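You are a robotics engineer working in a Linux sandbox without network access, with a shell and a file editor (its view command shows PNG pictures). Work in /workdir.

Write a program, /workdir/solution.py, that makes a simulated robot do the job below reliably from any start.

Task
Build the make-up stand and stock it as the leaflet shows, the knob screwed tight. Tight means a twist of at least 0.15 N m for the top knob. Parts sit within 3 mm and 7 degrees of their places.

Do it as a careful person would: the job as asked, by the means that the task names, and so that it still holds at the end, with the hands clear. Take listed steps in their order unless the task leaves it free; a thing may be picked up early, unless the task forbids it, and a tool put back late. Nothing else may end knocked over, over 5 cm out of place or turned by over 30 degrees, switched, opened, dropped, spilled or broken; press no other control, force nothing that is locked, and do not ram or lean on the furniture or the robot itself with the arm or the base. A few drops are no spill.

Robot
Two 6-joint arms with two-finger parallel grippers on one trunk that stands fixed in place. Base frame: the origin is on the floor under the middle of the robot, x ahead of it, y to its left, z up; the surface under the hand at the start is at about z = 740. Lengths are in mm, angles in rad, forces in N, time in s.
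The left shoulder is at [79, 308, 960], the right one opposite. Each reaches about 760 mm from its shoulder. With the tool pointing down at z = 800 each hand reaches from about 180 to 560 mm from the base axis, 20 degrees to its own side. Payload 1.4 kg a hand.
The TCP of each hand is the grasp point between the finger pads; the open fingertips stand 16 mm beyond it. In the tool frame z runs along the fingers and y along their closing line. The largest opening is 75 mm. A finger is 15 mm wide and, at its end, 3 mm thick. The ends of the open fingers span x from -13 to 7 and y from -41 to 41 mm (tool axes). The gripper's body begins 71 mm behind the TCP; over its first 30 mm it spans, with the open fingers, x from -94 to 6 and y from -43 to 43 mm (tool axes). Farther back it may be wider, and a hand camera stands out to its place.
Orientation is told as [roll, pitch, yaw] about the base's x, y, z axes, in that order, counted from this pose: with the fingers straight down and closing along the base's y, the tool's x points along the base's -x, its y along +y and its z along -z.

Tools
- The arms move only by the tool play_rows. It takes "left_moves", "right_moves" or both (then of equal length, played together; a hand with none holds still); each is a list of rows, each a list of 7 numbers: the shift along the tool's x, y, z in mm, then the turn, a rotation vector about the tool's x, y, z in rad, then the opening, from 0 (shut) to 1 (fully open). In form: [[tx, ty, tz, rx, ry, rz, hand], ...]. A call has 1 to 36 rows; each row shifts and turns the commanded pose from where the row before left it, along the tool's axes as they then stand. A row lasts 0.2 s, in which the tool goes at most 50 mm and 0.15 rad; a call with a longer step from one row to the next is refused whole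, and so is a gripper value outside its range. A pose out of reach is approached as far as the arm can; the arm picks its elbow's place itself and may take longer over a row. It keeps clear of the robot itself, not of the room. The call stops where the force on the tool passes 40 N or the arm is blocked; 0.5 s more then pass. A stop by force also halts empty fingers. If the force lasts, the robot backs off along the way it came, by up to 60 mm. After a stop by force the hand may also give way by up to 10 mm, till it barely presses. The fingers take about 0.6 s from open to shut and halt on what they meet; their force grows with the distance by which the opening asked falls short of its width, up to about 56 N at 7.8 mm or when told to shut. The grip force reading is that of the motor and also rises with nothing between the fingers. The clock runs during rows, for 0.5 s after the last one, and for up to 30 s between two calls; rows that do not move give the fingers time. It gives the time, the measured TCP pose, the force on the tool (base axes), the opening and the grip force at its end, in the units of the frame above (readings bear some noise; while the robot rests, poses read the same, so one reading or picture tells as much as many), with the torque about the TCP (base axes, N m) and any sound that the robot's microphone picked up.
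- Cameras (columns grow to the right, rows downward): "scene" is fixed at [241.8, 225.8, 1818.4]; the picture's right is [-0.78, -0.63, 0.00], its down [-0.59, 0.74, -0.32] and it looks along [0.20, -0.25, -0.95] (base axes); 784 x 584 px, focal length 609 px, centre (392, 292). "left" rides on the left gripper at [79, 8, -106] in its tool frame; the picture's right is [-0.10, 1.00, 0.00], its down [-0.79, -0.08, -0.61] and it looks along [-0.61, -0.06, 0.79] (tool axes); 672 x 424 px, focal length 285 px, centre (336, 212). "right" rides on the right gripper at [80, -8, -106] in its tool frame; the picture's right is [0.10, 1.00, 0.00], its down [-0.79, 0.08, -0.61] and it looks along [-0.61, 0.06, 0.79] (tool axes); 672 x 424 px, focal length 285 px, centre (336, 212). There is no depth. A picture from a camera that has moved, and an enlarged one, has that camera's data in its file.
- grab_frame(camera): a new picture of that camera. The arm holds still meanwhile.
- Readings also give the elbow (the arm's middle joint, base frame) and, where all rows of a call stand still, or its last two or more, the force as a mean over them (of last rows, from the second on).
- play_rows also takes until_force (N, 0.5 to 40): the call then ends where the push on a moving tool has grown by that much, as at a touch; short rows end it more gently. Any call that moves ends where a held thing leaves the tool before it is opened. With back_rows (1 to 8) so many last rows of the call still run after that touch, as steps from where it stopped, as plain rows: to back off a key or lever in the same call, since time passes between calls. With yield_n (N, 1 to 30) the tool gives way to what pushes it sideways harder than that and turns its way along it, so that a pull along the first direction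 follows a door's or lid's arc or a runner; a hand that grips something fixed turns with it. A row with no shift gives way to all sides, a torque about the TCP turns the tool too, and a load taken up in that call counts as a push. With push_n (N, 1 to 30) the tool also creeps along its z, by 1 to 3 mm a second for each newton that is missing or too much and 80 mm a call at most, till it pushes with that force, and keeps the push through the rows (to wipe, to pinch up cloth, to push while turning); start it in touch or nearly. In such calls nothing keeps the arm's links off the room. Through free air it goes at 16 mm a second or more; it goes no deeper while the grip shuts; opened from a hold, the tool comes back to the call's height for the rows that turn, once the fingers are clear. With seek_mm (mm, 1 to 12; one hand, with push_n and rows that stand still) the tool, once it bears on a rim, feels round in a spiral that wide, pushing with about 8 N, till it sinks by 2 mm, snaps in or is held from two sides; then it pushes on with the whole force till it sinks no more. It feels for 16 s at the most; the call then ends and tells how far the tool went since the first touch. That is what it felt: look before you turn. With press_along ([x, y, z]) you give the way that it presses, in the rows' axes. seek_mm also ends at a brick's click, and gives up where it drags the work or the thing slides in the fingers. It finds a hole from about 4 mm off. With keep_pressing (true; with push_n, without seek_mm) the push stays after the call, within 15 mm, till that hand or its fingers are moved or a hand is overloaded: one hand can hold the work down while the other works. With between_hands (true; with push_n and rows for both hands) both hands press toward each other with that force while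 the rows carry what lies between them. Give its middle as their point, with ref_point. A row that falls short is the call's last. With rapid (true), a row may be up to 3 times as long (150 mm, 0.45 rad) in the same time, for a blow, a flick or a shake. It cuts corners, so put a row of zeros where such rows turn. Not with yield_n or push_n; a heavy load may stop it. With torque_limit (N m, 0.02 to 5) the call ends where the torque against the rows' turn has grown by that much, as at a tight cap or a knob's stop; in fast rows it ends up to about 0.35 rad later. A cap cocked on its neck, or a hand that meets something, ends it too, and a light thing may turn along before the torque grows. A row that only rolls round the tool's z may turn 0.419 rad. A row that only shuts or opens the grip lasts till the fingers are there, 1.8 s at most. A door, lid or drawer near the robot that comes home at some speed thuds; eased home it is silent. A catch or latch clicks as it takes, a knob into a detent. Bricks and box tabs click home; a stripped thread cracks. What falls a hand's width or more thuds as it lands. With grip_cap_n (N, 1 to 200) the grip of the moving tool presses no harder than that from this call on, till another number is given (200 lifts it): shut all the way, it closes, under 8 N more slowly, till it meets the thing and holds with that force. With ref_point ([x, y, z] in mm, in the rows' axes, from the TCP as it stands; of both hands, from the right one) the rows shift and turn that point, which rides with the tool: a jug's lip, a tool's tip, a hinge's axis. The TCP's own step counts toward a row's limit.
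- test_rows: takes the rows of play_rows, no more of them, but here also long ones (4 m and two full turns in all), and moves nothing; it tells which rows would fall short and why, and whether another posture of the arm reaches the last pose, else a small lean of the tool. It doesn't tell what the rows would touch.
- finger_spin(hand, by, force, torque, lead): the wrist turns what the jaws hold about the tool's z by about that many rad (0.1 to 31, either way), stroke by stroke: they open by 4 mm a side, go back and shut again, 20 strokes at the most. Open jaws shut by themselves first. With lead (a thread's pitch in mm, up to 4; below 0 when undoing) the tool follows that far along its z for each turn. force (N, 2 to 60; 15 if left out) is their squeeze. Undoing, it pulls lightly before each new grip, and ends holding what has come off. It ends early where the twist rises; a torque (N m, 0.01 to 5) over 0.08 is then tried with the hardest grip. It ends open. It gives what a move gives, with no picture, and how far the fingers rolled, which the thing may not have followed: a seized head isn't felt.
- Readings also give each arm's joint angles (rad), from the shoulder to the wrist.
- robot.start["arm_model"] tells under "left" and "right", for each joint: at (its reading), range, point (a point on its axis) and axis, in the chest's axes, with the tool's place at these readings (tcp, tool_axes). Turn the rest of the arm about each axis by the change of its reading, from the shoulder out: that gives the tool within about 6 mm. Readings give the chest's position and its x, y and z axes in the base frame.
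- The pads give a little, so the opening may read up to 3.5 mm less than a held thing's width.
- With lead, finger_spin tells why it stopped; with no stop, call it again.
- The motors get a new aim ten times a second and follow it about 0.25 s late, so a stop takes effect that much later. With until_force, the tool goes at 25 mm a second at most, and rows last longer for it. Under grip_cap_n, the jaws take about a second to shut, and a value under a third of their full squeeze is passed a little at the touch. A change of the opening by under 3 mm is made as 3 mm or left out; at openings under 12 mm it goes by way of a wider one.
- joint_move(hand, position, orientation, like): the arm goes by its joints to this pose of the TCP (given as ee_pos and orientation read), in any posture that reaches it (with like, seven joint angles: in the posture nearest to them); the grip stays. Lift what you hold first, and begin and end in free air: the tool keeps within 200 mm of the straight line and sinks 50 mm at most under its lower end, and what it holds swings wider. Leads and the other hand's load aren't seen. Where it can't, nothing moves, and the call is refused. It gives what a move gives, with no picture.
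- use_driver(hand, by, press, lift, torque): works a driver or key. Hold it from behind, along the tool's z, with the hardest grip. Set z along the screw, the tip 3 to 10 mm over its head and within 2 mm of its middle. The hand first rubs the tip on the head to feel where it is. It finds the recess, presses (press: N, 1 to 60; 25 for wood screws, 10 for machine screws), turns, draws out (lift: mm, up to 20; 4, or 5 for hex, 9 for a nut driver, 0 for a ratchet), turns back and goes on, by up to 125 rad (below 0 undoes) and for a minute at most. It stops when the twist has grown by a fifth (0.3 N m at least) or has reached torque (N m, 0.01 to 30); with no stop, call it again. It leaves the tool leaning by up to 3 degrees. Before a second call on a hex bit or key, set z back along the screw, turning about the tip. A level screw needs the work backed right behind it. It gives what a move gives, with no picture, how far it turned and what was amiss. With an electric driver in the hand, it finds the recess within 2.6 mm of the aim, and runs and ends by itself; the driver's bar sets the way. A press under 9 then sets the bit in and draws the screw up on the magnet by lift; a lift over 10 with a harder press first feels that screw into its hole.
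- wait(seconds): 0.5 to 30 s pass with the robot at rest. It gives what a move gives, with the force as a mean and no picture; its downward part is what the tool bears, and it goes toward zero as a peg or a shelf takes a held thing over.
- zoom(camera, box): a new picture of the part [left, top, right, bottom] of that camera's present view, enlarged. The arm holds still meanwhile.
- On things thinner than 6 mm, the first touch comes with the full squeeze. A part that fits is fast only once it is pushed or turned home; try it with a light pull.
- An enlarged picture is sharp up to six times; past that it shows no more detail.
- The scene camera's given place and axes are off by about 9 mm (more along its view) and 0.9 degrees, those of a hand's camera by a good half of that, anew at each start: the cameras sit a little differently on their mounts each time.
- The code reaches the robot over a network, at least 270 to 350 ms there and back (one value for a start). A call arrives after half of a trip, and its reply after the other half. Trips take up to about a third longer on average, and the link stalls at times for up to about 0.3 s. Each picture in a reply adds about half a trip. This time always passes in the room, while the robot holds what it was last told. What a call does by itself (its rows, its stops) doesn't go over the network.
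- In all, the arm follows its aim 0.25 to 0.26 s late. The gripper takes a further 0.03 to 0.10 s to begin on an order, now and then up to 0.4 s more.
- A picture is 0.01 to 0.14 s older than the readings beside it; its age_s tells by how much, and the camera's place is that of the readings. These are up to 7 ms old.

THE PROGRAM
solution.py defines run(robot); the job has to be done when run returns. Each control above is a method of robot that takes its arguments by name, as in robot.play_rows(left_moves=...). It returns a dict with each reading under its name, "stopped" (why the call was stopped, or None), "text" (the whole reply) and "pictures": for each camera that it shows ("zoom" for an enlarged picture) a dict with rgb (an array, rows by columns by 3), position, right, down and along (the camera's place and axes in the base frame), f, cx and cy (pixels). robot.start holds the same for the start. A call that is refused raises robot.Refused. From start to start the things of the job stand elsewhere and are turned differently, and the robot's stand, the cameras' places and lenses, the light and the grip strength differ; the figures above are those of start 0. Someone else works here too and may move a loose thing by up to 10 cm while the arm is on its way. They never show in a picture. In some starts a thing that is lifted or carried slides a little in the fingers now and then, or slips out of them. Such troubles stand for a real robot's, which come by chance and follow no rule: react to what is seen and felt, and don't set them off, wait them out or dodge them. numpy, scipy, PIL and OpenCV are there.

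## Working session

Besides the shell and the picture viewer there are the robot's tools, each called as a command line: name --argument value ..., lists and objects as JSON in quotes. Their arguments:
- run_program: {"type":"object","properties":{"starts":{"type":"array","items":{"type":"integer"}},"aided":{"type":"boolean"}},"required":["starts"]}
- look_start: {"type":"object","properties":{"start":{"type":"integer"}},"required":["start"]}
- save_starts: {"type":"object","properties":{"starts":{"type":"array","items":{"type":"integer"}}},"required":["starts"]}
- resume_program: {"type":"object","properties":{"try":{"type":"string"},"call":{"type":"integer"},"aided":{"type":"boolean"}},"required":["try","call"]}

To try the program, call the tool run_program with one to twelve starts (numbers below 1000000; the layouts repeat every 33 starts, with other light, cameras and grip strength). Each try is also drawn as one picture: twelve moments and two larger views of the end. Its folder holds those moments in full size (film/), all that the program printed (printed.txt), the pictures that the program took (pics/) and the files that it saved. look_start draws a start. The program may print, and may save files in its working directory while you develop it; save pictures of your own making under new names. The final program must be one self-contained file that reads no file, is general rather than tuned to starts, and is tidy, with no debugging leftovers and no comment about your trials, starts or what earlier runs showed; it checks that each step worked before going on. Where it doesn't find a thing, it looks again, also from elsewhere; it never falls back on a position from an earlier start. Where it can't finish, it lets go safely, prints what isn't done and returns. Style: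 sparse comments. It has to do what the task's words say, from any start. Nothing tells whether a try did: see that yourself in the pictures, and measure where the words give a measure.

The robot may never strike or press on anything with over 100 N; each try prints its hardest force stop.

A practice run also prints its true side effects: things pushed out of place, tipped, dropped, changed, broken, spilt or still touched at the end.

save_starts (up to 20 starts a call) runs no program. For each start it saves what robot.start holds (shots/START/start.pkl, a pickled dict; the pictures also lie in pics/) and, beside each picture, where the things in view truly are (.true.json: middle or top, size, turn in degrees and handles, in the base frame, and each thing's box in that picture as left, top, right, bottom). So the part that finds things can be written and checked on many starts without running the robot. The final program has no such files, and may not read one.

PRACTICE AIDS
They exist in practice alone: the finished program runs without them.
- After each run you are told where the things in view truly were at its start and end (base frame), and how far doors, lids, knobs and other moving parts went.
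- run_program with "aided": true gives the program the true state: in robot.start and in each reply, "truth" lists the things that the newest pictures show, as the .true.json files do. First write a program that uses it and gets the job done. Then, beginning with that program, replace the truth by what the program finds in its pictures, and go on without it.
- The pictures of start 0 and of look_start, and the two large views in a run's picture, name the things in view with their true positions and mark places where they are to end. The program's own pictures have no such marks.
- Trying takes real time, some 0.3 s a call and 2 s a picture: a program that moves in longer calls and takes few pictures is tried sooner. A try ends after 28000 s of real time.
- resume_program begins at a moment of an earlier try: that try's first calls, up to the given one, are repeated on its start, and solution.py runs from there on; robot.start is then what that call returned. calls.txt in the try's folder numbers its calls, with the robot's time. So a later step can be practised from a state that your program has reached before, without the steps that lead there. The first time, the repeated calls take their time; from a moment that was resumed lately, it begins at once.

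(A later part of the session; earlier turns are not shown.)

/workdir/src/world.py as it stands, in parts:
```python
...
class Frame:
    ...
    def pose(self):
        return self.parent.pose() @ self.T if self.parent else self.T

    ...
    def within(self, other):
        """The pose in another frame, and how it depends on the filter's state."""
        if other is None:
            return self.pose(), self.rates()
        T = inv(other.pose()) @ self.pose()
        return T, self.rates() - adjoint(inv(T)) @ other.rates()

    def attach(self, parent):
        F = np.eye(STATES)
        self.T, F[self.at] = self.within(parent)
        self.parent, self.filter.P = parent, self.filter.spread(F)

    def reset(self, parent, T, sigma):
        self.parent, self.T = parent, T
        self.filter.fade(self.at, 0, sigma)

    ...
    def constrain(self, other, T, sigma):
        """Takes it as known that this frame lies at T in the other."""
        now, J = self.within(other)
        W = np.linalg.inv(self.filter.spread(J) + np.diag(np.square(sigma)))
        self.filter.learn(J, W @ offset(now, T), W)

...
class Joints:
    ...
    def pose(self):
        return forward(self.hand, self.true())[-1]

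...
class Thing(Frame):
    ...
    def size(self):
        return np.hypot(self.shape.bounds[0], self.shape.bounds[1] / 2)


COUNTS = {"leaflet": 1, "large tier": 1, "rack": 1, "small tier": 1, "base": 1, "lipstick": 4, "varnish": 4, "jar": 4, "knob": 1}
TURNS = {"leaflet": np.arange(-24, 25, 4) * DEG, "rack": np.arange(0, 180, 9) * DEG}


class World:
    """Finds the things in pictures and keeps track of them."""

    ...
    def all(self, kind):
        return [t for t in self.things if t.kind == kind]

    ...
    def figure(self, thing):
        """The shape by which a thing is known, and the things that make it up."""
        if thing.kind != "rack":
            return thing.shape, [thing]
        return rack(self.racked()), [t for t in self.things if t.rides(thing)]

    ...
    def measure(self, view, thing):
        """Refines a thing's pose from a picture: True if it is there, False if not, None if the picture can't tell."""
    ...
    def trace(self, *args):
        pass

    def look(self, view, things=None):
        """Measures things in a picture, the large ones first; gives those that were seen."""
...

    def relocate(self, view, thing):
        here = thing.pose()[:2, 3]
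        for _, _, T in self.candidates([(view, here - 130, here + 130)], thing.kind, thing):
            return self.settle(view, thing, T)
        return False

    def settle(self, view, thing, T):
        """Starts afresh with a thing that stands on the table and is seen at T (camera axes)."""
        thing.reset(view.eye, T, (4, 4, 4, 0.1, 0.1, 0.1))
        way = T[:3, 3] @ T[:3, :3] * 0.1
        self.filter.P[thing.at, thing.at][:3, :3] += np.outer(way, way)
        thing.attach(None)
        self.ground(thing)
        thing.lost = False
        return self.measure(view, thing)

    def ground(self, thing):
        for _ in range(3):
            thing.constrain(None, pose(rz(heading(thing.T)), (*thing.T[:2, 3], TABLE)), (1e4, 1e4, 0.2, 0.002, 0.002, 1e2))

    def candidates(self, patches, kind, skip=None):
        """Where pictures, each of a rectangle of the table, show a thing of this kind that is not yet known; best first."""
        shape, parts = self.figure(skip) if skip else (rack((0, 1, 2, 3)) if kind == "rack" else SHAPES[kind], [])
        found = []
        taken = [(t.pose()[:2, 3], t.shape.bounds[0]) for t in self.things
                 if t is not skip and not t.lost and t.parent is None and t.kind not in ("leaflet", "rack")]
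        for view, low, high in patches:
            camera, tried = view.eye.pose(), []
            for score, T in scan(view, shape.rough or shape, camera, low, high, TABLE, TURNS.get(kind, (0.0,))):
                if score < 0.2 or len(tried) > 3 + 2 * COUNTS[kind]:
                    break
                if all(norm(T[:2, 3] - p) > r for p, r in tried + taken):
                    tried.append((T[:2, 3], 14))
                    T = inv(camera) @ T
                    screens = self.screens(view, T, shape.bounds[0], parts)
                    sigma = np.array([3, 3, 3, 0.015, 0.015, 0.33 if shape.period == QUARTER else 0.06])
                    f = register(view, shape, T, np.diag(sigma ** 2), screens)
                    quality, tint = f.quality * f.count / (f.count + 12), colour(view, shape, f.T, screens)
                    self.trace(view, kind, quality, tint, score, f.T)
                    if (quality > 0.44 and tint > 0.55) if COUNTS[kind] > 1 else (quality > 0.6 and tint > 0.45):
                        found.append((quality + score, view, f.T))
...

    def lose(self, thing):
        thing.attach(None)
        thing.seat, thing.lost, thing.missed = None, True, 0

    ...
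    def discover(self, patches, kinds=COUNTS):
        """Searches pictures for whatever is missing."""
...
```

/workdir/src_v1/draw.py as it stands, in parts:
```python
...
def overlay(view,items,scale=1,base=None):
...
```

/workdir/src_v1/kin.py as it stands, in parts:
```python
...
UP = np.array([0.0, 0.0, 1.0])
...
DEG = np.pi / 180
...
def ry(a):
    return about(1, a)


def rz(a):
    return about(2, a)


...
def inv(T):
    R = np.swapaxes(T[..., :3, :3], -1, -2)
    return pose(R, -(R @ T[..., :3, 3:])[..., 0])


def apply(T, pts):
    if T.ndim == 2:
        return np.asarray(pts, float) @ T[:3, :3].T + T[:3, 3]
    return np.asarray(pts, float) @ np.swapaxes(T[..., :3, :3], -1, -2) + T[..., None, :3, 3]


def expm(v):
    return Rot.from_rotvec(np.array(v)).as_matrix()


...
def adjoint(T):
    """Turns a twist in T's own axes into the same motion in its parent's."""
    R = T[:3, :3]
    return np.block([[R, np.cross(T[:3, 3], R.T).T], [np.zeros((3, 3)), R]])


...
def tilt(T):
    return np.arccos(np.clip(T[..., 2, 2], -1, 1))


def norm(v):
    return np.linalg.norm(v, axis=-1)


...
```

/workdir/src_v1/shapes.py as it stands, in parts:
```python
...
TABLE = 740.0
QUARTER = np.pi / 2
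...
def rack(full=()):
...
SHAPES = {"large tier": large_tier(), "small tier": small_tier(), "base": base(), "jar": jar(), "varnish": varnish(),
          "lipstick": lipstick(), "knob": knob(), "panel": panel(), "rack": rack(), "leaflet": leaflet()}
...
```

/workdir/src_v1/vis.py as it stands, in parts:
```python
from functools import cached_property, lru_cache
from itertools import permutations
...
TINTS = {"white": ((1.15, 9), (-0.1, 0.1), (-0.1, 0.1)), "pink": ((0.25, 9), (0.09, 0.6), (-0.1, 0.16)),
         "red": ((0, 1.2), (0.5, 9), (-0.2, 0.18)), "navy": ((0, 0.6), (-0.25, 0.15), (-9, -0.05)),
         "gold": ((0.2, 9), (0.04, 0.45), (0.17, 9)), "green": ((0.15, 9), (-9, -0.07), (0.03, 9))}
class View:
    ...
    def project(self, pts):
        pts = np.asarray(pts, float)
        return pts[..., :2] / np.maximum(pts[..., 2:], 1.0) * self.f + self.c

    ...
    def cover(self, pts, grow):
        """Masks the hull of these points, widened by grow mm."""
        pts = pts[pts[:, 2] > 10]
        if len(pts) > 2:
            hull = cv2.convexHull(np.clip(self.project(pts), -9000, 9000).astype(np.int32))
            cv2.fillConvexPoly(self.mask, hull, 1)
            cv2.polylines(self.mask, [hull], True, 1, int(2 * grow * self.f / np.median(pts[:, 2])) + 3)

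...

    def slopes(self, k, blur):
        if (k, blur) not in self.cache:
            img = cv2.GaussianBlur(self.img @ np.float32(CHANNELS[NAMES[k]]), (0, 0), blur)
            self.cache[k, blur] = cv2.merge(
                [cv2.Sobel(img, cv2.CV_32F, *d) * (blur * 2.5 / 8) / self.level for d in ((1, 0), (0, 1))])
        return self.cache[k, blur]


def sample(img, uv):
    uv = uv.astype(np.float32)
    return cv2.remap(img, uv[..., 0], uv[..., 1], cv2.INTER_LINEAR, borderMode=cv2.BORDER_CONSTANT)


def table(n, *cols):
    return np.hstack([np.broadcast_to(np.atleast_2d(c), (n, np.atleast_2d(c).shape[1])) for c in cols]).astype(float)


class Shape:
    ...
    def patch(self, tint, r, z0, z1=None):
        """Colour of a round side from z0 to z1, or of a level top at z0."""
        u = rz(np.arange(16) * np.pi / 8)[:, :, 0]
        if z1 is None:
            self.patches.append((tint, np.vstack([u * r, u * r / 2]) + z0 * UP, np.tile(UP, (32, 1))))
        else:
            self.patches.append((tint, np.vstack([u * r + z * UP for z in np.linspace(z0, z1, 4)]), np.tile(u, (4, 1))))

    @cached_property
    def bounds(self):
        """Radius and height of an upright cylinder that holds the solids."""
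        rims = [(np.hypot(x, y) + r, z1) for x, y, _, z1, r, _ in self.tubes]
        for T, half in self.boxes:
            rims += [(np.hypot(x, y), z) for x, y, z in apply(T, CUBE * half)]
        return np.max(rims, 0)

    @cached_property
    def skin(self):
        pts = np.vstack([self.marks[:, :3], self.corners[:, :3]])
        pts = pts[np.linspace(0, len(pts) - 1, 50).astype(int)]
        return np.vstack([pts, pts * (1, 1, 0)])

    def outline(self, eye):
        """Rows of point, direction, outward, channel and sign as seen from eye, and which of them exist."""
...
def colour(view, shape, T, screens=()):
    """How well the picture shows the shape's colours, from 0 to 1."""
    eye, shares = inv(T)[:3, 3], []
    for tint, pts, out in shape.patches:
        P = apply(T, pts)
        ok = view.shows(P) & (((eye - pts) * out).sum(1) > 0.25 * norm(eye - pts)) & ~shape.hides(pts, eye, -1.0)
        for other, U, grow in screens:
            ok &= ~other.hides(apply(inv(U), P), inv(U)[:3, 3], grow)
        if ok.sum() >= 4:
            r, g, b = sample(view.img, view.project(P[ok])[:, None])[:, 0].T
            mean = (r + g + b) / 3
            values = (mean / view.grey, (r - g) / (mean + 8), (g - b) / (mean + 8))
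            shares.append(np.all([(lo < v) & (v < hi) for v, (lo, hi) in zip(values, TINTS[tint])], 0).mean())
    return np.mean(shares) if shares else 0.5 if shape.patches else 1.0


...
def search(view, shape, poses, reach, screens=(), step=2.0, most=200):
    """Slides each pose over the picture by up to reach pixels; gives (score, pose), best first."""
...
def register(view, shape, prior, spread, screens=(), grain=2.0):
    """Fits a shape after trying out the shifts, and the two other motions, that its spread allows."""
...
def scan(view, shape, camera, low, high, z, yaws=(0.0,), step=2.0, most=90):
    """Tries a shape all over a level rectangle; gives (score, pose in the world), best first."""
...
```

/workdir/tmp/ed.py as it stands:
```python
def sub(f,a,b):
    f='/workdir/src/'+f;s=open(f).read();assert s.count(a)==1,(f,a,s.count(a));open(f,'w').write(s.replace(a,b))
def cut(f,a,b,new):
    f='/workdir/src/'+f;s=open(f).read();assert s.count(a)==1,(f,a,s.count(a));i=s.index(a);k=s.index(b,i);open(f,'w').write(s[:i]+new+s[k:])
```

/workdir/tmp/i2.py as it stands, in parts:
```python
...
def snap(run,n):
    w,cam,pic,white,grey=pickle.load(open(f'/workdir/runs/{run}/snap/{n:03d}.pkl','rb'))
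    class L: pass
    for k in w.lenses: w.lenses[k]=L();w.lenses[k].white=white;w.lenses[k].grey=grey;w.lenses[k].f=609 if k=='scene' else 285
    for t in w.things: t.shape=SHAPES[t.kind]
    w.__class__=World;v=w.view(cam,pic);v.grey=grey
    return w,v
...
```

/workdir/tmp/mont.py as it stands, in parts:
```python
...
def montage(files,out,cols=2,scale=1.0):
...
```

View /workdir/a.png

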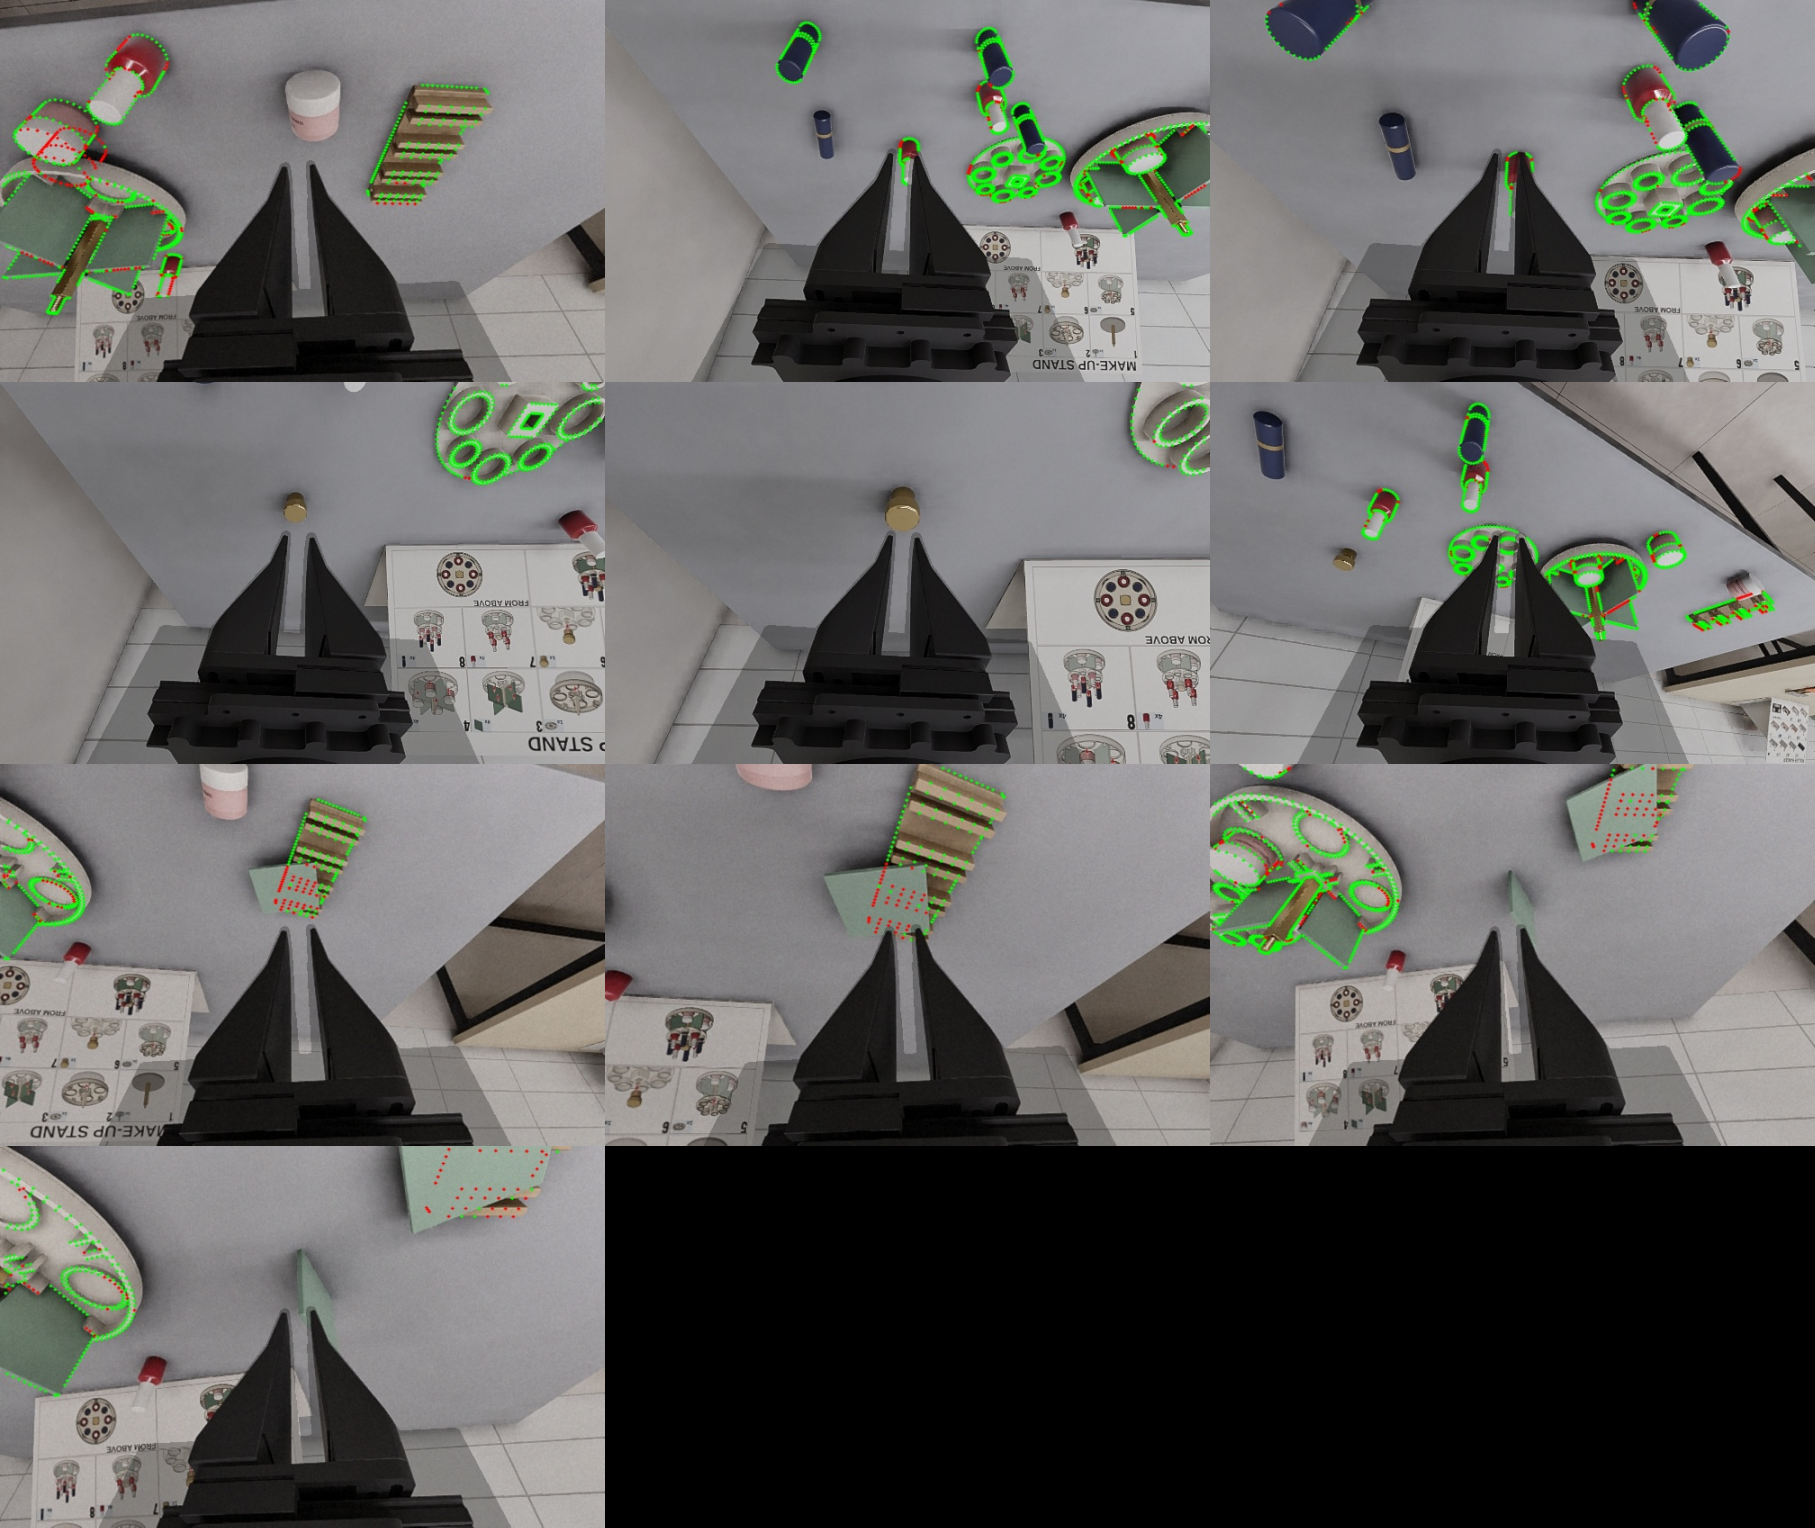

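```bash
cd /workdir; cp -r src src_v2; cat tmp/ed.py; cat > tmp/e20.py <<'E'
from ed import *
V='/workdir/src/vis.py';W='/workdir/src/world.py';S='/workdir/src/shapes.py'
sub(V,'''    @cached_property
    def skin(self):
        pts = np.vstack([self.marks[:, :3], self.corners[:, :3]])
        pts = pts[np.linspace(0, len(pts) - 1, 50).astype(int)]
''','''    @cached_property
    def points(self):
        return np.vstack([self.marks[:, :3], self.corners[:, :3]])

    @cached_property
    def skin(self):
        pts = self.points[np.linspace(0, len(self.points) - 1, 50).astype(int)]
''')
sub(V,'''            r, g, b = sample(view.img, view.project(P[ok])[:, None])[:, 0].T
            mean = (r + g + b) / 3
            values = (mean / view.grey, (r - g) / (mean + 8), (g - b) / (mean + 8))
            shares.append(np.all([(lo < v) & (v < hi) for v, (lo, hi) in zip(values, TINTS[tint])], 0).mean())
''','''            shares.append(view.tinted(sample(view.img, view.project(P[ok])[:, None]), tint).mean())
''')
sub(V,'''    def slopes(self, k, blur):''','''    def tinted(self, pixels, tint):
        r, g, b = np.moveaxis(pixels, -1, 0)
        mean = (r + g + b) / 3
        values = (mean / self.grey, (r - g) / (mean + 8), (g - b) / (mean + 8))
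        return np.all([(lo < v) & (v < hi) for v, (lo, hi) in zip(values, TINTS[tint])], 0)

    def stains(self, tint, known):
        """Middles and areas of the patches of a colour, outside the hulls of the known sets of points."""
        blank = copy(self)
        blank.mask = self.mask.copy()
        for pts in known:
            blank.cover(pts, 2)
        found = np.uint8(self.tinted(cv2.GaussianBlur(self.img, (0, 0), 1.2), tint) & (blank.mask == 0))
        found = cv2.morphologyEx(cv2.morphologyEx(found, cv2.MORPH_OPEN, np.ones((3, 3))), cv2.MORPH_CLOSE, np.ones((11, 11)))
        _, _, stats, middles = cv2.connectedComponentsWithStats(found)
        return zip(middles[1:], stats[1:, cv2.CC_STAT_AREA])

    def slopes(self, k, blur):''')
sub(V,"from functools import","from copy import copy\nfrom functools import")
sub(W,'''        """Takes it as known that this frame lies at T in the other."""
        now, J = self.within(other)
        W = np.linalg.inv(self.filter.spread(J) + np.diag(np.square(sigma)))
''','''        """Takes it as known that this frame lies at T in the other, in whose axes sigma counts."""
        (now, J), A = self.within(other), adjoint(pose(T[:3, :3].T))
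        W = np.linalg.inv(self.filter.spread(J) + A * np.square(sigma) @ A.T)
''')
sub(W,'''        return np.hypot(self.shape.bounds[0], self.shape.bounds[1] / 2)
''','''        return np.hypot(self.shape.bounds[0], self.shape.bounds[1] / 2)

    def astray(self):
        """Whether it has come to rest otherwise than upright on the table or in a holder."""
        return not self.parent and (self.kind == "panel" or tilt(self.T) > 0.1 or self.T[2, 3] > TABLE + 4)

    def footprint(self):
        return self.middle()[:2], self.size() if self.astray() else self.shape.bounds[0]
''')
sub(W,'''COUNTS = {"leaflet": 1, "large tier": 1, "rack": 1, "small tier": 1, "base": 1, "lipstick": 4, "varnish": 4, "jar": 4, "knob": 1}
TURNS = {"leaflet": np.arange(-24, 25, 4) * DEG, "rack": np.arange(0, 180, 9) * DEG}
''','''COUNTS = {"leaflet": 1, "large tier": 1, "rack": 1, "small tier": 1, "base": 1, "lipstick": 4, "varnish": 4, "jar": 4, "knob": 1,
          "panel": 4}
TURNS = {"leaflet": np.arange(-24, 25, 4) * DEG, "rack": np.arange(0, 180, 9) * DEG}
# The colour that gives a fallen thing away, and how high up on it the middle of that colour lies.
STAINS = {"jar": ("pink", 12), "varnish": ("red", 17), "lipstick": ("navy", 36), "knob": ("gold", 17), "panel": ("green", 38),
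          "large tier": (None, 10), "small tier": (None, 10)}


@lru_cache
def attitudes(kind):
    """The turns, some 15 degrees apart, in which a thing may come to rest."""
    steepest = 45 if "tier" in kind else 90 if kind == "panel" else 180
    return np.array([rz(yaw) @ ry(slope) @ rz(spin) for slope in np.arange(0, steepest + 1, 15) * DEG
                     for yaw in np.linspace(0, 2 * np.pi, max(round(24 * np.sin(slope)), 1), endpoint=False)
                     for spin in np.arange(12 if kind == "panel" else 1) * 15 * DEG])
''')
cut(W,"    def relocate(self, view, thing):","    def lose(self, thing):",'''    def relocate(self, view, thing):
        here = thing.pose()[:2, 3]
        for _, _, T in self.candidates([(view, here - 130, here + 130)], thing.kind, thing):
            return self.settle(view, thing, T)
        return False

    def settle(self, view, thing, T):
        """Starts afresh with a thing that is seen at T (camera axes)."""
        thing.reset(view.eye, T, (4, 4, 4, 0.1, 0.1, 0.1))
        way = T[:3, 3] @ T[:3, :3] * 0.1
        self.filter.P[thing.at, thing.at][:3, :3] += np.outer(way, way)
        thing.attach(None)
        thing.lost = False
        if view.eye is self.eyes["scene"] or thing.kind not in STAINS or apply(thing.T, thing.shape.points)[:, 2].min() < TABLE + 9:
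            self.ground(thing)
        return self.measure(view, thing)

    def ground(self, thing):
        """A thing rests on the table; if one of its axes is nearly upright, it is quite so."""
        for _ in range(3):
            R = thing.T[:3, :3]
            up = R[:, np.abs(R[2]).argmax()]
            square = abs(up[2]) > np.cos(8 * DEG) or thing.kind not in STAINS
            R = expm(np.cross(up * np.sign(up[2]), UP) * square) @ R
            height = 0 if R[2, 2] > 0.99 else -(thing.shape.points @ R[2]).min()
            sigma = (1e4, 1e4, 0.2, 0.002, 0.002, 1e2) if square else (1e4, 1e4, 2, 1e2, 1e2, 1e2)
            thing.constrain(None, pose(R, (*thing.T[:2, 3], TABLE + height)), sigma)

    def standing(self, view, low, high, kind, skip, taken):
        """Scores and poses of things of a kind that stand on a rectangle of the table."""
        shape, parts = self.figure(skip) if skip else (rack((0, 1, 2, 3)) if kind == "rack" else SHAPES[kind], [])
        camera, tried = view.eye.pose(), []
        for score, T in scan(view, shape.rough or shape, camera, low, high, TABLE, TURNS.get(kind, (0.0,))):
            if score < 0.2 or len(tried) > 3 + 2 * COUNTS[kind]:
                break
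            if all(norm(T[:2, 3] - p) > r for p, r in tried + taken):
                tried.append((T[:2, 3], 14))
                T = inv(camera) @ T
                screens = self.screens(view, T, shape.bounds[0], parts)
                sigma = np.array([3, 3, 3, 0.015, 0.015, 0.33 if shape.period == QUARTER else 0.06])
                f = register(view, shape, T, np.diag(sigma ** 2), screens)
                quality, tint = f.quality * f.count / (f.count + 12), colour(view, shape, f.T, screens)
                self.trace(view, kind, quality, tint, score, f.T)
                if (quality > 0.44 and tint > 0.55) if COUNTS[kind] > 1 else (quality > 0.6 and tint > 0.45):
                    yield quality + score, f.T

    def clues(self, view, thing):
        """Lines of sight, one mm of descent long, along which a lost thing may lie; the likeliest first."""
        camera, tint, rays = view.eye.pose(), STAINS[thing.kind][0], []
        if not tint:
            return [(thing.middle() - camera[:3, 3]) * (1, 1, 0) / (camera[2, 3] - TABLE) - UP]
        alike = (thing.kind, "leaflet") + ("rack", "base") * (tint == "gold")
        known = [apply(inv(camera) @ t.pose(), t.shape.points) for t in self.things if t.kind in alike and not t.lost and t is not thing]
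        for middle, area in view.stains(tint, known):
            ray = camera[:3, :3] @ view.ray(middle)
            far = (camera[2, 3] - TABLE) / max(-ray[2], 0.01)
            x, y, _ = camera[:3, 3] + far * ray
            if 200 < x < 900 and abs(y) < 700 and 100 < area * (far / view.f) ** 2 < 9 * thing.size() ** 2:
                rays.append((norm(thing.middle()[:2] - (x, y)), ray / -ray[2]))
        return [ray for _, ray in sorted(rays, key=lambda r: r[0])[:3]]

    def fallen(self, view, thing):
        """Scores and poses of a thing that may lie any way up, on the table or on something else."""
        camera, shape, R = view.eye.pose(), thing.shape, attitudes(thing.kind)
        eye, heart = camera[:3, 3], STAINS[thing.kind][1] * UP
        under = ((shape.points - heart) @ R[:, 2].T).min(0)
        square = np.abs(R[:, 2]).max(1) > 0.99
        for ray in self.clues(view, thing):
            tops = [(t, apply(t.pose(), t.shape.skin)[:, 2].max()) for t in self.things if not t.lost and t.kind != "leaflet"]
            levels = {round((z - TABLE) / 24) * 24 for t, z in tops if z < eye[2] - 80 and t.size() > 45
                      and norm((eye + ray * (eye[2] - z) - t.middle())[:2]) < t.size() + thing.size() / 2}
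            reach = (0.45 * thing.size() if STAINS[thing.kind][0] else 70) * view.f / (eye[2] - TABLE)
            starts = []
            for level in levels | {0}:
                poses = inv(camera) @ pose(R, eye + np.outer(eye[2] - TABLE - level + under, ray)) @ pose(None, -heart)
                for plain in (True, False):
                    found = search(view, shape.rough or shape, poses[square == plain], reach, (), max(2.0, reach / 12), 70)
                    starts += [(score + 0.04 * (plain and not level), 0.04 * (plain and not level), T) for score, T in found[:4]]
            best = []
            for score, bonus, T in sorted(starts, key=lambda s: -s[0])[:8]:
                screens = self.screens(view, T, thing.size(), [thing])
                A, way = adjoint(pose(None, heart)), apply(T, heart) @ T[:3, :3] * 0.04
                spread = np.diag(np.square([2, 2, 2, 0.07, 0.07, 0.33 if shape.period == QUARTER else 0.07]))
                spread[:3, :3] += np.outer(way, way)
                f = register(view, shape, T, A @ spread @ A.T, screens)
                quality, tint = f.quality * f.count / (f.count + 12), colour(view, shape, f.T, screens)
                self.trace(view, thing.kind, quality, tint, score, f.T)
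                if quality > 0.5 and tint > 0.45 and apply(camera @ f.T, shape.points)[:, 2].min() > TABLE - 12:
                    best.append((quality + score, f.T))
            yield from sorted(best, key=lambda b: -b[0])[:1]

    def candidates(self, patches, kind, skip=None):
        """Where pictures, each of a rectangle of the table, show a thing of this kind that is not yet known; best first."""
        others = [t for t in self.things if t is not skip and not t.lost]
        taken = [t.footprint() for t in others if t.parent is None and t.kind not in ("leaflet", "rack")]
        lost, shape, found = [t for t in self.all(kind) if t.lost or t is skip], SHAPES[kind], []
        for view, low, high in patches:
            if kind != "panel":
                found += [(score, view, T, True) for score, T in self.standing(view, low, high, kind, skip, taken)]
            if lost and kind in STAINS and view.eye is not self.eyes["scene"]:
                found += [(score, view, T, False) for score, T in self.fallen(view, lost[0])]
        best, alike = [], [t.middle() for t in others if t.kind == kind]
        for score, view, T, upright in sorted(found, key=lambda f: -f[0]):
            eye, (place, middle) = view.eye.pose()[:3, 3], apply(view.eye.pose() @ T, [0 * UP, shape.bounds[1] / 2 * UP])
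            place = (eye + (place - eye) * (TABLE - eye[2]) / (place[2] - eye[2]))[:2]
            if all(norm(place - p) > r + 0.6 * min(shape.bounds[0], 40) for p, r in taken) if upright \\
                    else all(norm(np.cross(middle - eye, p - eye)) / norm(p - eye) > 14 for p in alike):
                best.append((score, view, T))
                taken.append((place, shape.bounds[0]) if upright else (middle[:2], shape.bounds[1]))
                alike.append(middle)
        return best

''')
E
PYTHONPATH=/workdir/tmp python tmp/e20.py; grep -n "def lose" -B3 src/world.py
cat > tmp/f1.py <<'E'
import sys;sys.path.insert(0,'/workdir/tmp')
from i2 import *
ims=[]
run=sys.argv[1]
for n in map(int,sys.argv[2:]):
    w,v=snap(run,n);w.look(v);notes=[]
    w.trace=lambda view,thing,*a: notes.append('%s %.2f/%.1f/%.2f t%.0f'%(thing[:3],a[0],a[1],a[2],np.degrees(tilt(view.eye.pose()@a[3])))) if isinstance(thing,str) else None
    lost=[t for t in w.things if t.lost];t0=time.time()
    w.discover([(v,(230,-620),(830,620))])
    print(n,'%.1fs'%(time.time()-t0),[(t.kind,t.middle().round(1),round(np.degrees(tilt(t.pose())))) for t in lost if not t.lost],'still',[t.kind for t in lost if t.lost])
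    print('   ',' | '.join(notes))
    ims.append(overlay(v,[(t.shape,t.within(v.eye)[0]) for t in lost if not t.lost]))
montage(ims,'a.png',3,0.9)
E
OMP_NUM_THREADS=1 python tmp/f1.py 026_start14 86 95 96 100 101 108 112 113 117 118
```

```text
def sub(f,a,b):
    f='/workdir/src/'+f;s=open(f).read();assert s.count(a)==1,(f,a,s.count(a));open(f,'w').write(s.replace(a,b))
def cut(f,a,b,new):
    f='/workdir/src/'+f;s=open(f).read();assert s.count(a)==1,(f,a,s.count(a));i=s.index(a);k=s.index(b,i);open(f,'w').write(s[:i]+new+s[k:])
354-                taken.append((place, shape.bounds[0]))
355-        return best
356-
357:    def lose(self, thing):
86 0.4s [] still ['jar']
    jar 0.30/0.2/0.25 t0 | jar 0.33/0.2/0.24 t0 | jar 0.00/0.0/0.21 t0
95 1.0s [('varnish', array([647.7,  43.7, 774. ]), 0)] still ['lipstick', 'jar']
    lip 0.37/0.0/0.39 t0 | lip 0.00/0.5/0.39 t0 | lip 0.00/0.5/0.38 t0 | lip 0.00/0.5/0.35 t0 | lip 0.40/0.0/0.32 t0 | lip 0.00/0.5/0.26 t0 | lip 0.74/1.0/0.26 t0 | lip 0.00/0.5/0.26 t0 | lip 0.36/0.0/0.23 t0 | lip 0.41/0.9/0.23 t0 | lip 0.00/0.5/0.23 t0 | lip 0.24/0.0/0.23 t0 | var 0.80/0.7/0.53 t0 | var 0.00/0.5/0.26 t0 | var 0.00/0.5/0.25 t0 | var 0.00/0.5/0.24 t0 | var 0.00/0.5/0.23 t0 | var 0.34/0.0/0.21 t0 | var 0.00/0.5/0.21 t0 | var 0.26/0.0/0.21 t0 | var 0.23/0.0/0.20 t0 | jar 0.00/0.5/0.27 t0 | jar 0.08/0.0/0.24 t0 | jar 0.00/0.5/0.23 t0 | jar 0.10/0.0/0.21 t0
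96 1.2s [] still ['lipstick', 'varnish', 'jar']
    lip 0.00/0.5/0.33 t0 | lip 0.00/0.5/0.29 t0 | lip 0.00/0.5/0.28 t0 | lip 0.31/0.0/0.26 t0 | lip 0.57/1.0/0.25 t1 | lip 0.00/0.5/0.23 t0 | lip 0.23/0.0/0.21 t0 | lip 0.27/0.0/0.21 t1 | lip 0.00/0.5/0.21 t0 | lip 0.28/0.0/0.20 t0 | var 0.77/0.4/0.56 t0 | var 0.20/0.0/0.24 t0 | var 0.51/0.3/0.22 t0 | var 0.00/0.5/0.22 t0 | jar 0.00/0.5/0.24 t0 | jar 0.10/1.0/0.22 t0 | jar 0.29/0.2/0.21 t0
100 1.0s [('varnish', array([645.6,  40.6, 774. ]), 0), ('knob', array([ 620.8, -339.2,  755. ]), 0)] still ['lipstick', 'jar']
    lip 0.00/0.5/0.27 t0 | lip 0.30/0.0/0.23 t0 | lip 0.00/0.5/0.23 t0 | lip 0.42/0.0/0.23 t0 | lip 0.00/0.5/0.22 t0 | var 0.71/0.8/0.48 t0 | var 0.00/0.0/0.21 t0 | jar 0.00/0.5/0.22 t0 | kno 0.78/1.0/0.61 t0 | kno 0.00/0.5/0.21 t0
101 1.2s [('knob', array([ 621.2, -338.3,  755. ]), 0)] still ['lipstick', 'varnish', 'jar']
    lip 0.00/0.5/0.20 t0 | var 0.00/0.5/0.21 t0 | kno 0.76/1.0/0.60 t0
108 1.2s [('knob', array([ 619.6, -340.6,  755. ]), 0)] still ['lipstick', 'lipstick', 'varnish', 'varnish', 'jar']
    lip 0.00/0.5/0.41 t0 | lip 0.00/0.5/0.32 t0 | lip 0.00/0.5/0.29 t0 | lip 0.32/0.0/0.26 t0 | lip 0.36/0.0/0.26 t0 | lip 0.31/0.0/0.26 t0 | lip 0.27/0.0/0.25 t0 | lip 0.27/0.0/0.25 t0 | lip 0.28/0.0/0.25 t0 | lip 0.31/0.0/0.25 t0 | lip 0.32/0.0/0.25 t0 | lip 0.27/0.0/0.23 t0 | var 0.00/0.5/0.37 t0 | var 0.64/0.0/0.29 t0 | var 0.20/0.5/0.28 t0 | var 0.80/0.8/0.25 t0 | var 0.41/0.3/0.25 t0 | var 0.27/0.0/0.24 t0 | var 0.36/0.0/0.24 t0 | var 0.28/0.0/0.21 t0 | var 0.22/0.0/0.20 t0 | var 0.35/0.3/0.20 t0 | jar 0.36/0.4/0.24 t0 | jar 0.41/0.0/0.22 t0 | jar 0.00/0.5/0.21 t0 | jar 0.00/0.5/0.20 t0 | kno 0.81/1.0/0.58 t0 | kno 0.30/0.0/0.46 t0 | kno 0.00/0.5/0.33 t0 | kno 0.00/0.5/0.29 t0 | kno 0.28/0.3/0.24 t0 | kno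 0.25/0.0/0.23 t0
112 1.0s [('varnish', array([646.9,  40.5, 774. ]), 0)] still ['panel', 'lipstick', 'lipstick', 'varnish', 'jar', 'knob']
    lip 0.00/0.5/0.32 t0 | lip 0.38/0.0/0.28 t0 | lip 0.29/0.0/0.26 t0 | lip 0.00/0.5/0.24 t0 | lip 0.00/0.5/0.23 t0 | lip 0.36/0.0/0.22 t0 | lip 0.00/0.1/0.22 t0 | lip 0.00/0.5/0.21 t0 | lip 0.00/0.5/0.21 t0 | lip 0.00/0.5/0.20 t0 | var 0.63/0.8/0.43 t0 | var 0.00/0.5/0.23 t0 | jar 0.30/0.8/0.21 t0 | jar 0.30/0.2/0.21 t0 | kno 0.34/0.8/0.24 t0 | kno 0.37/0.6/0.22 t0 | kno 0.16/0.7/0.22 t0 | kno 0.00/0.5/0.20 t0
113 1.3s [('varnish', array([643.4,  42.6, 774. ]), 0)] still ['panel', 'lipstick', 'lipstick', 'varnish', 'jar', 'knob']
    lip 0.45/0.0/0.29 t0 | lip 0.00/0.5/0.27 t0 | lip 0.30/0.0/0.26 t0 | lip 0.36/0.0/0.25 t1 | lip 0.00/0.5/0.24 t0 | lip 0.00/0.5/0.21 t0 | var 0.56/0.6/0.40 t0 | var 0.00/0.5/0.25 t0 | var 0.30/0.0/0.20 t0 | jar 0.31/0.0/0.23 t0 | kno 0.35/0.5/0.29 t0 | kno 0.32/0.5/0.23 t0 | kno 0.20/0.5/0.21 t0
117 1.1s [('varnish', array([647.7,  40. , 774. ]), 0)] still ['panel', 'panel', 'lipstick', 'lipstick', 'varnish', 'jar', 'knob']
    lip 0.00/0.5/0.25 t0 | lip 0.23/0.0/0.25 t0 | lip 0.31/0.0/0.25 t0 | lip 0.00/0.5/0.24 t0 | lip 0.00/0.1/0.23 t0 | lip 0.00/0.5/0.23 t0 | lip 0.00/0.1/0.22 t0 | lip 0.00/0.5/0.22 t0 | lip 0.30/0.0/0.22 t1 | lip 0.33/0.0/0.22 t0 | lip 0.29/0.0/0.20 t0 | lip 0.00/0.5/0.20 t0 | var 0.72/0.8/0.45 t0 | var 0.00/0.5/0.29 t0 | var 0.50/0.2/0.27 t0 | var 0.00/0.5/0.24 t0 | jar 0.00/0.5/0.29 t0 | kno 0.00/0.5/0.24 t0 | kno 0.00/0.5/0.22 t0
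118 1.3s [('varnish', array([647.3,  40.3, 774. ]), 0)] still ['panel', 'panel', 'lipstick', 'lipstick', 'varnish', 'jar', 'knob']
    lip 0.00/0.5/0.25 t0 | lip 0.00/0.5/0.24 t0 | lip 0.30/0.0/0.22 t0 | lip 0.00/0.5/0.22 t0 | lip 0.00/0.5/0.21 t0 | lip 0.00/0.5/0.21 t0 | var 0.69/0.7/0.44 t0 | var 0.00/0.5/0.23 t0Traceback (most recent call last):
  File "/workdir/tmp/e20.py", line 3, in <module>
    sub(V,'''    @cached_property
    ~~~^^^^^^^^^^^^^^^^^^^^^^^^^^
        def skin(self):
        ^^^^^^^^^^^^^^^
    ...<8 lines>...
            pts = self.points[np.linspace(0, len(self.points) - 1, 50).astype(int)]
            ^^^^^^^^^^^^^^^^^^^^^^^^^^^^^^^^^^^^^^^^^^^^^^^^^^^^^^^^^^^^^^^^^^^^^^^
    ''')
    ^^^^
  File "/workdir/tmp/ed.py", line 2, in sub
    f='/workdir/src/'+f;s=open(f).read();assert s.count(a)==1,(f,a,s.count(a));open(f,'w').write(s.replace(a,b))
                          ~~~~^^^
FileNotFoundError: [Errno 2] No such file or directory: '/workdir/src//workdir/src/vis.py'
```

```bash
cd /workdir; sed -i "s#V='/workdir/src/vis.py';W='/workdir/src/world.py';S='/workdir/src/shapes.py'#V='vis.py';W='world.py'#" tmp/e20.py; PYTHONPATH=/workdir/tmp python tmp/e20.py && sed -i "s/if isinstance(thing,str) else None/if isinstance(thing,str) and a[0]>.45 else None/" tmp/f1.py && OMP_NUM_THREADS=1 python tmp/f1.py 026_start14 86 95 96 100 101 108 112 113 117 118
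```

```text
86 1.5s [('jar', array([351.8, 302.3, 759.5]), 90)] still []
    jar 0.71/0.5/0.36 t90 | jar 0.62/0.5/0.32 t138 | jar 0.58/0.5/0.29 t43 | jar 0.59/0.4/0.29 t43 | jar 0.51/1.0/0.28 t118 | jar 0.71/0.5/0.24 t90 | jar 0.71/0.5/0.23 t89
95 1.9s [('lipstick', array([ 455.2, -413. ,  750.1]), 90), ('varnish', array([647.7,  43.7, 774. ]), 0)] still ['jar']
    lip 0.74/1.0/0.26 t0 | lip 0.69/1.0/0.45 t89 | lip 0.74/1.0/0.42 t90 | lip 0.58/0.7/0.42 t77 | lip 0.66/0.5/0.42 t126 | lip 0.63/0.9/0.40 t93 | lip 0.55/0.5/0.39 t149 | lip 0.62/0.8/0.38 t32 | lip 0.61/0.9/0.36 t91 | var 0.80/0.7/0.53 t0 | var 0.77/0.7/0.54 t0 | var 0.70/0.5/0.52 t104 | var 0.57/1.0/0.51 t135 | var 0.54/0.4/0.49 t75 | var 0.65/0.4/0.49 t44 | var 0.66/0.4/0.46 t91 | var 0.53/0.1/0.45 t89 | var 0.51/0.2/0.43 t86
96 2.5s [('lipstick', array([ 454.7, -412.4,  750.1]), 90), ('varnish', array([642.1,  38.3, 776.1]), 17)] still ['jar']
    lip 0.57/1.0/0.25 t1 | lip 0.64/0.9/0.44 t44 | lip 0.60/0.5/0.43 t136 | lip 0.60/0.9/0.43 t91 | lip 0.55/1.0/0.40 t56 | lip 0.48/1.0/0.39 t104 | lip 0.60/0.9/0.36 t92 | lip 0.58/0.5/0.34 t92 | lip 0.58/0.9/0.32 t90 | var 0.77/0.4/0.56 t0 | var 0.51/0.3/0.22 t0 | var 0.76/0.4/0.53 t0 | var 0.65/0.5/0.53 t106 | var 0.84/0.7/0.50 t16 | var 0.67/0.4/0.48 t86 | var 0.49/0.3/0.47 t88 | var 0.62/0.3/0.46 t43 | var 0.55/0.5/0.46 t120 | var 0.48/0.1/0.37 t94
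100 2.4s [('varnish', array([645.7,  40.6, 774. ]), 0), ('knob', array([ 620.8, -339.2,  755. ]), 0)] still ['lipstick', 'jar']
    var 0.71/0.8/0.48 t0 | var 0.71/0.8/0.54 t1 | var 0.58/0.5/0.50 t13 | var 0.62/0.8/0.50 t28 | var 0.46/0.5/0.48 t133 | var 0.55/0.7/0.46 t15 | var 0.56/0.5/0.44 t89 | kno 0.78/1.0/0.61 t0 | kno 0.78/1.0/0.61 t1 | kno 0.69/1.0/0.58 t91 | kno 0.74/1.0/0.57 t27 | kno 0.75/1.0/0.55 t13 | kno 0.70/1.0/0.55 t11 | kno 0.66/1.0/0.54 t107 | kno 0.56/1.0/0.51 t90
101 1.8s [('knob', array([ 621.2, -338.3,  755. ]), 0)] still ['lipstick', 'varnish', 'jar']
    kno 0.76/1.0/0.60 t0 | kno 0.76/1.0/0.61 t1 | kno 0.60/1.0/0.56 t30 | kno 0.53/1.0/0.55 t91 | kno 0.73/1.0/0.54 t11 | kno 0.79/0.9/0.53 t7 | kno 0.59/0.9/0.50 t107 | kno 0.45/1.0/0.47 t90
108 2.2s [('lipstick', array([ 451.6, -414.3,  750.1]), 90), ('jar', array([351.8, 300.5, 759.5]), 90), ('knob', array([ 619.6, -340.6,  755. ]), 0)] still ['lipstick', 'varnish', 'varnish']
    lip 0.69/1.0/0.44 t91 | lip 0.56/1.0/0.41 t101 | lip 0.51/0.9/0.39 t30 | lip 0.63/0.9/0.39 t56 | lip 0.67/1.0/0.39 t91 | lip 0.64/0.8/0.37 t80 | lip 0.54/0.4/0.35 t92 | lip 0.63/0.9/0.34 t91 | var 0.64/0.0/0.29 t0 | var 0.80/0.8/0.25 t0 | jar 0.57/1.0/0.31 t89 | jar 0.57/1.0/0.30 t93 | jar 0.47/0.7/0.29 t28 | kno 0.81/1.0/0.58 t0 | kno 0.81/1.0/0.59 t1 | kno 0.77/0.9/0.55 t88 | kno 0.80/0.9/0.54 t14 | kno 0.77/0.9/0.53 t75 | kno 0.78/1.0/0.53 t60 | kno 0.78/1.0/0.52 t12 | kno 0.53/0.9/0.45 t91 | kno 0.52/0.9/0.45 t89
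112 4.3s [('panel', array([452.3, 367.3, 766.1]), 90), ('varnish', array([641.7,  44.8, 763.8]), 123), ('jar', array([352.6, 299.9, 759.5]), 90)] still ['lipstick', 'lipstick', 'varnish', 'knob']
    var 0.63/0.8/0.43 t0 | var 0.49/0.5/0.53 t132 | var 0.64/0.5/0.49 t122 | var 0.46/0.5/0.48 t102 | var 0.49/0.3/0.46 t74 | var 0.65/0.8/0.46 t1 | var 0.54/0.6/0.45 t89 | var 0.52/0.5/0.42 t88 | jar 0.67/0.6/0.38 t90 | jar 0.66/0.9/0.37 t62 | jar 0.47/0.5/0.32 t136 | jar 0.54/0.4/0.32 t30 | jar 0.46/0.3/0.23 t55 | pan 0.83/1.0/0.45 t90 | pan 0.83/1.0/0.45 t90 | pan 0.76/1.0/0.39 t89 | pan 0.76/1.0/0.39 t91 | pan 0.59/1.0/0.38 t2 | pan 0.58/1.0/0.37 t78 | pan 0.83/1.0/0.36 t90 | pan 0.61/1.0/0.35 t80
113 5.0s [('panel', array([452.7, 367.3, 765.5]), 89), ('varnish', array([658.3,  29.6, 753.3]), 90), ('jar', array([353.4, 299.9, 759.5]), 90)] still ['lipstick', 'lipstick', 'varnish', 'knob']
    var 0.56/0.6/0.40 t0 | var 0.67/1.0/0.53 t88 | var 0.59/0.5/0.50 t122 | var 0.55/0.6/0.49 t1 | var 0.46/0.5/0.47 t89 | var 0.58/0.8/0.46 t76 | var 0.47/0.8/0.45 t60 | jar 0.54/1.0/0.19 t89 | pan 0.81/1.0/0.42 t89 | pan 0.81/1.0/0.42 t91 | pan 0.75/1.0/0.41 t90 | pan 0.75/1.0/0.41 t90 | pan 0.52/1.0/0.37 t2 | pan 0.54/1.0/0.35 t77 | pan 0.69/1.0/0.35 t90 | pan 0.69/1.0/0.35 t90
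117 4.7s [('panel', array([543.7, 268.3, 778. ]), 0), ('panel', array([451.8, 366.9, 765. ]), 90), ('varnish', array([647.7,  40. , 774. ]), 0)] still ['lipstick', 'lipstick', 'varnish', 'jar', 'knob']
    var 0.72/0.8/0.45 t0 | var 0.50/0.2/0.27 t0 | var 0.51/0.5/0.56 t135 | var 0.47/0.5/0.53 t118 | var 0.71/0.8/0.48 t1 | var 0.68/0.8/0.45 t33 | var 0.49/0.2/0.45 t76 | var 0.59/0.4/0.44 t90 | var 0.54/0.4/0.43 t89 | pan 0.62/1.0/0.42 t78 | pan 0.83/1.0/0.40 t90 | pan 0.83/1.0/0.40 t90 | pan 0.83/1.0/0.36 t89 | pan 0.83/1.0/0.36 t91 | pan 0.65/1.0/0.35 t75 | pan 0.59/1.0/0.34 t92 | pan 0.59/1.0/0.34 t88 | pan 0.80/1.0/0.47 t0 | pan 0.80/1.0/0.47 t93 | pan 0.80/1.0/0.47 t87 | pan 0.68/1.0/0.38 t11 | pan 0.57/1.0/0.36 t78 | pan 0.59/1.0/0.36 t12
118 5.1s [('panel', array([546. , 268.3, 774.4]), 90), ('panel', array([456.8, 368.2, 766. ]), 87), ('varnish', array([647.3,  40.3, 774. ]), 0)] still ['lipstick', 'lipstick', 'varnish', 'jar', 'knob']
    var 0.69/0.7/0.44 t0 | var 0.53/0.7/0.49 t91 | var 0.70/0.7/0.45 t0 | var 0.45/0.5/0.44 t106 | var 0.49/0.3/0.39 t81 | pan 0.66/1.0/0.44 t91 | pan 0.66/1.0/0.44 t89 | pan 0.71/1.0/0.43 t87 | pan 0.71/1.0/0.43 t93 | pan 0.66/1.0/0.41 t91 | pan 0.66/1.0/0.41 t89 | pan 0.63/1.0/0.40 t92 | pan 0.63/1.0/0.40 t88 | pan 0.76/1.0/0.48 t2 | pan 0.78/1.0/0.47 t94 | pan 0.78/1.0/0.47 t86 | pan 0.74/1.0/0.41 t9 | pan 0.58/1.0/0.41 t13 | pan 0.49/1.0/0.33 t30
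```

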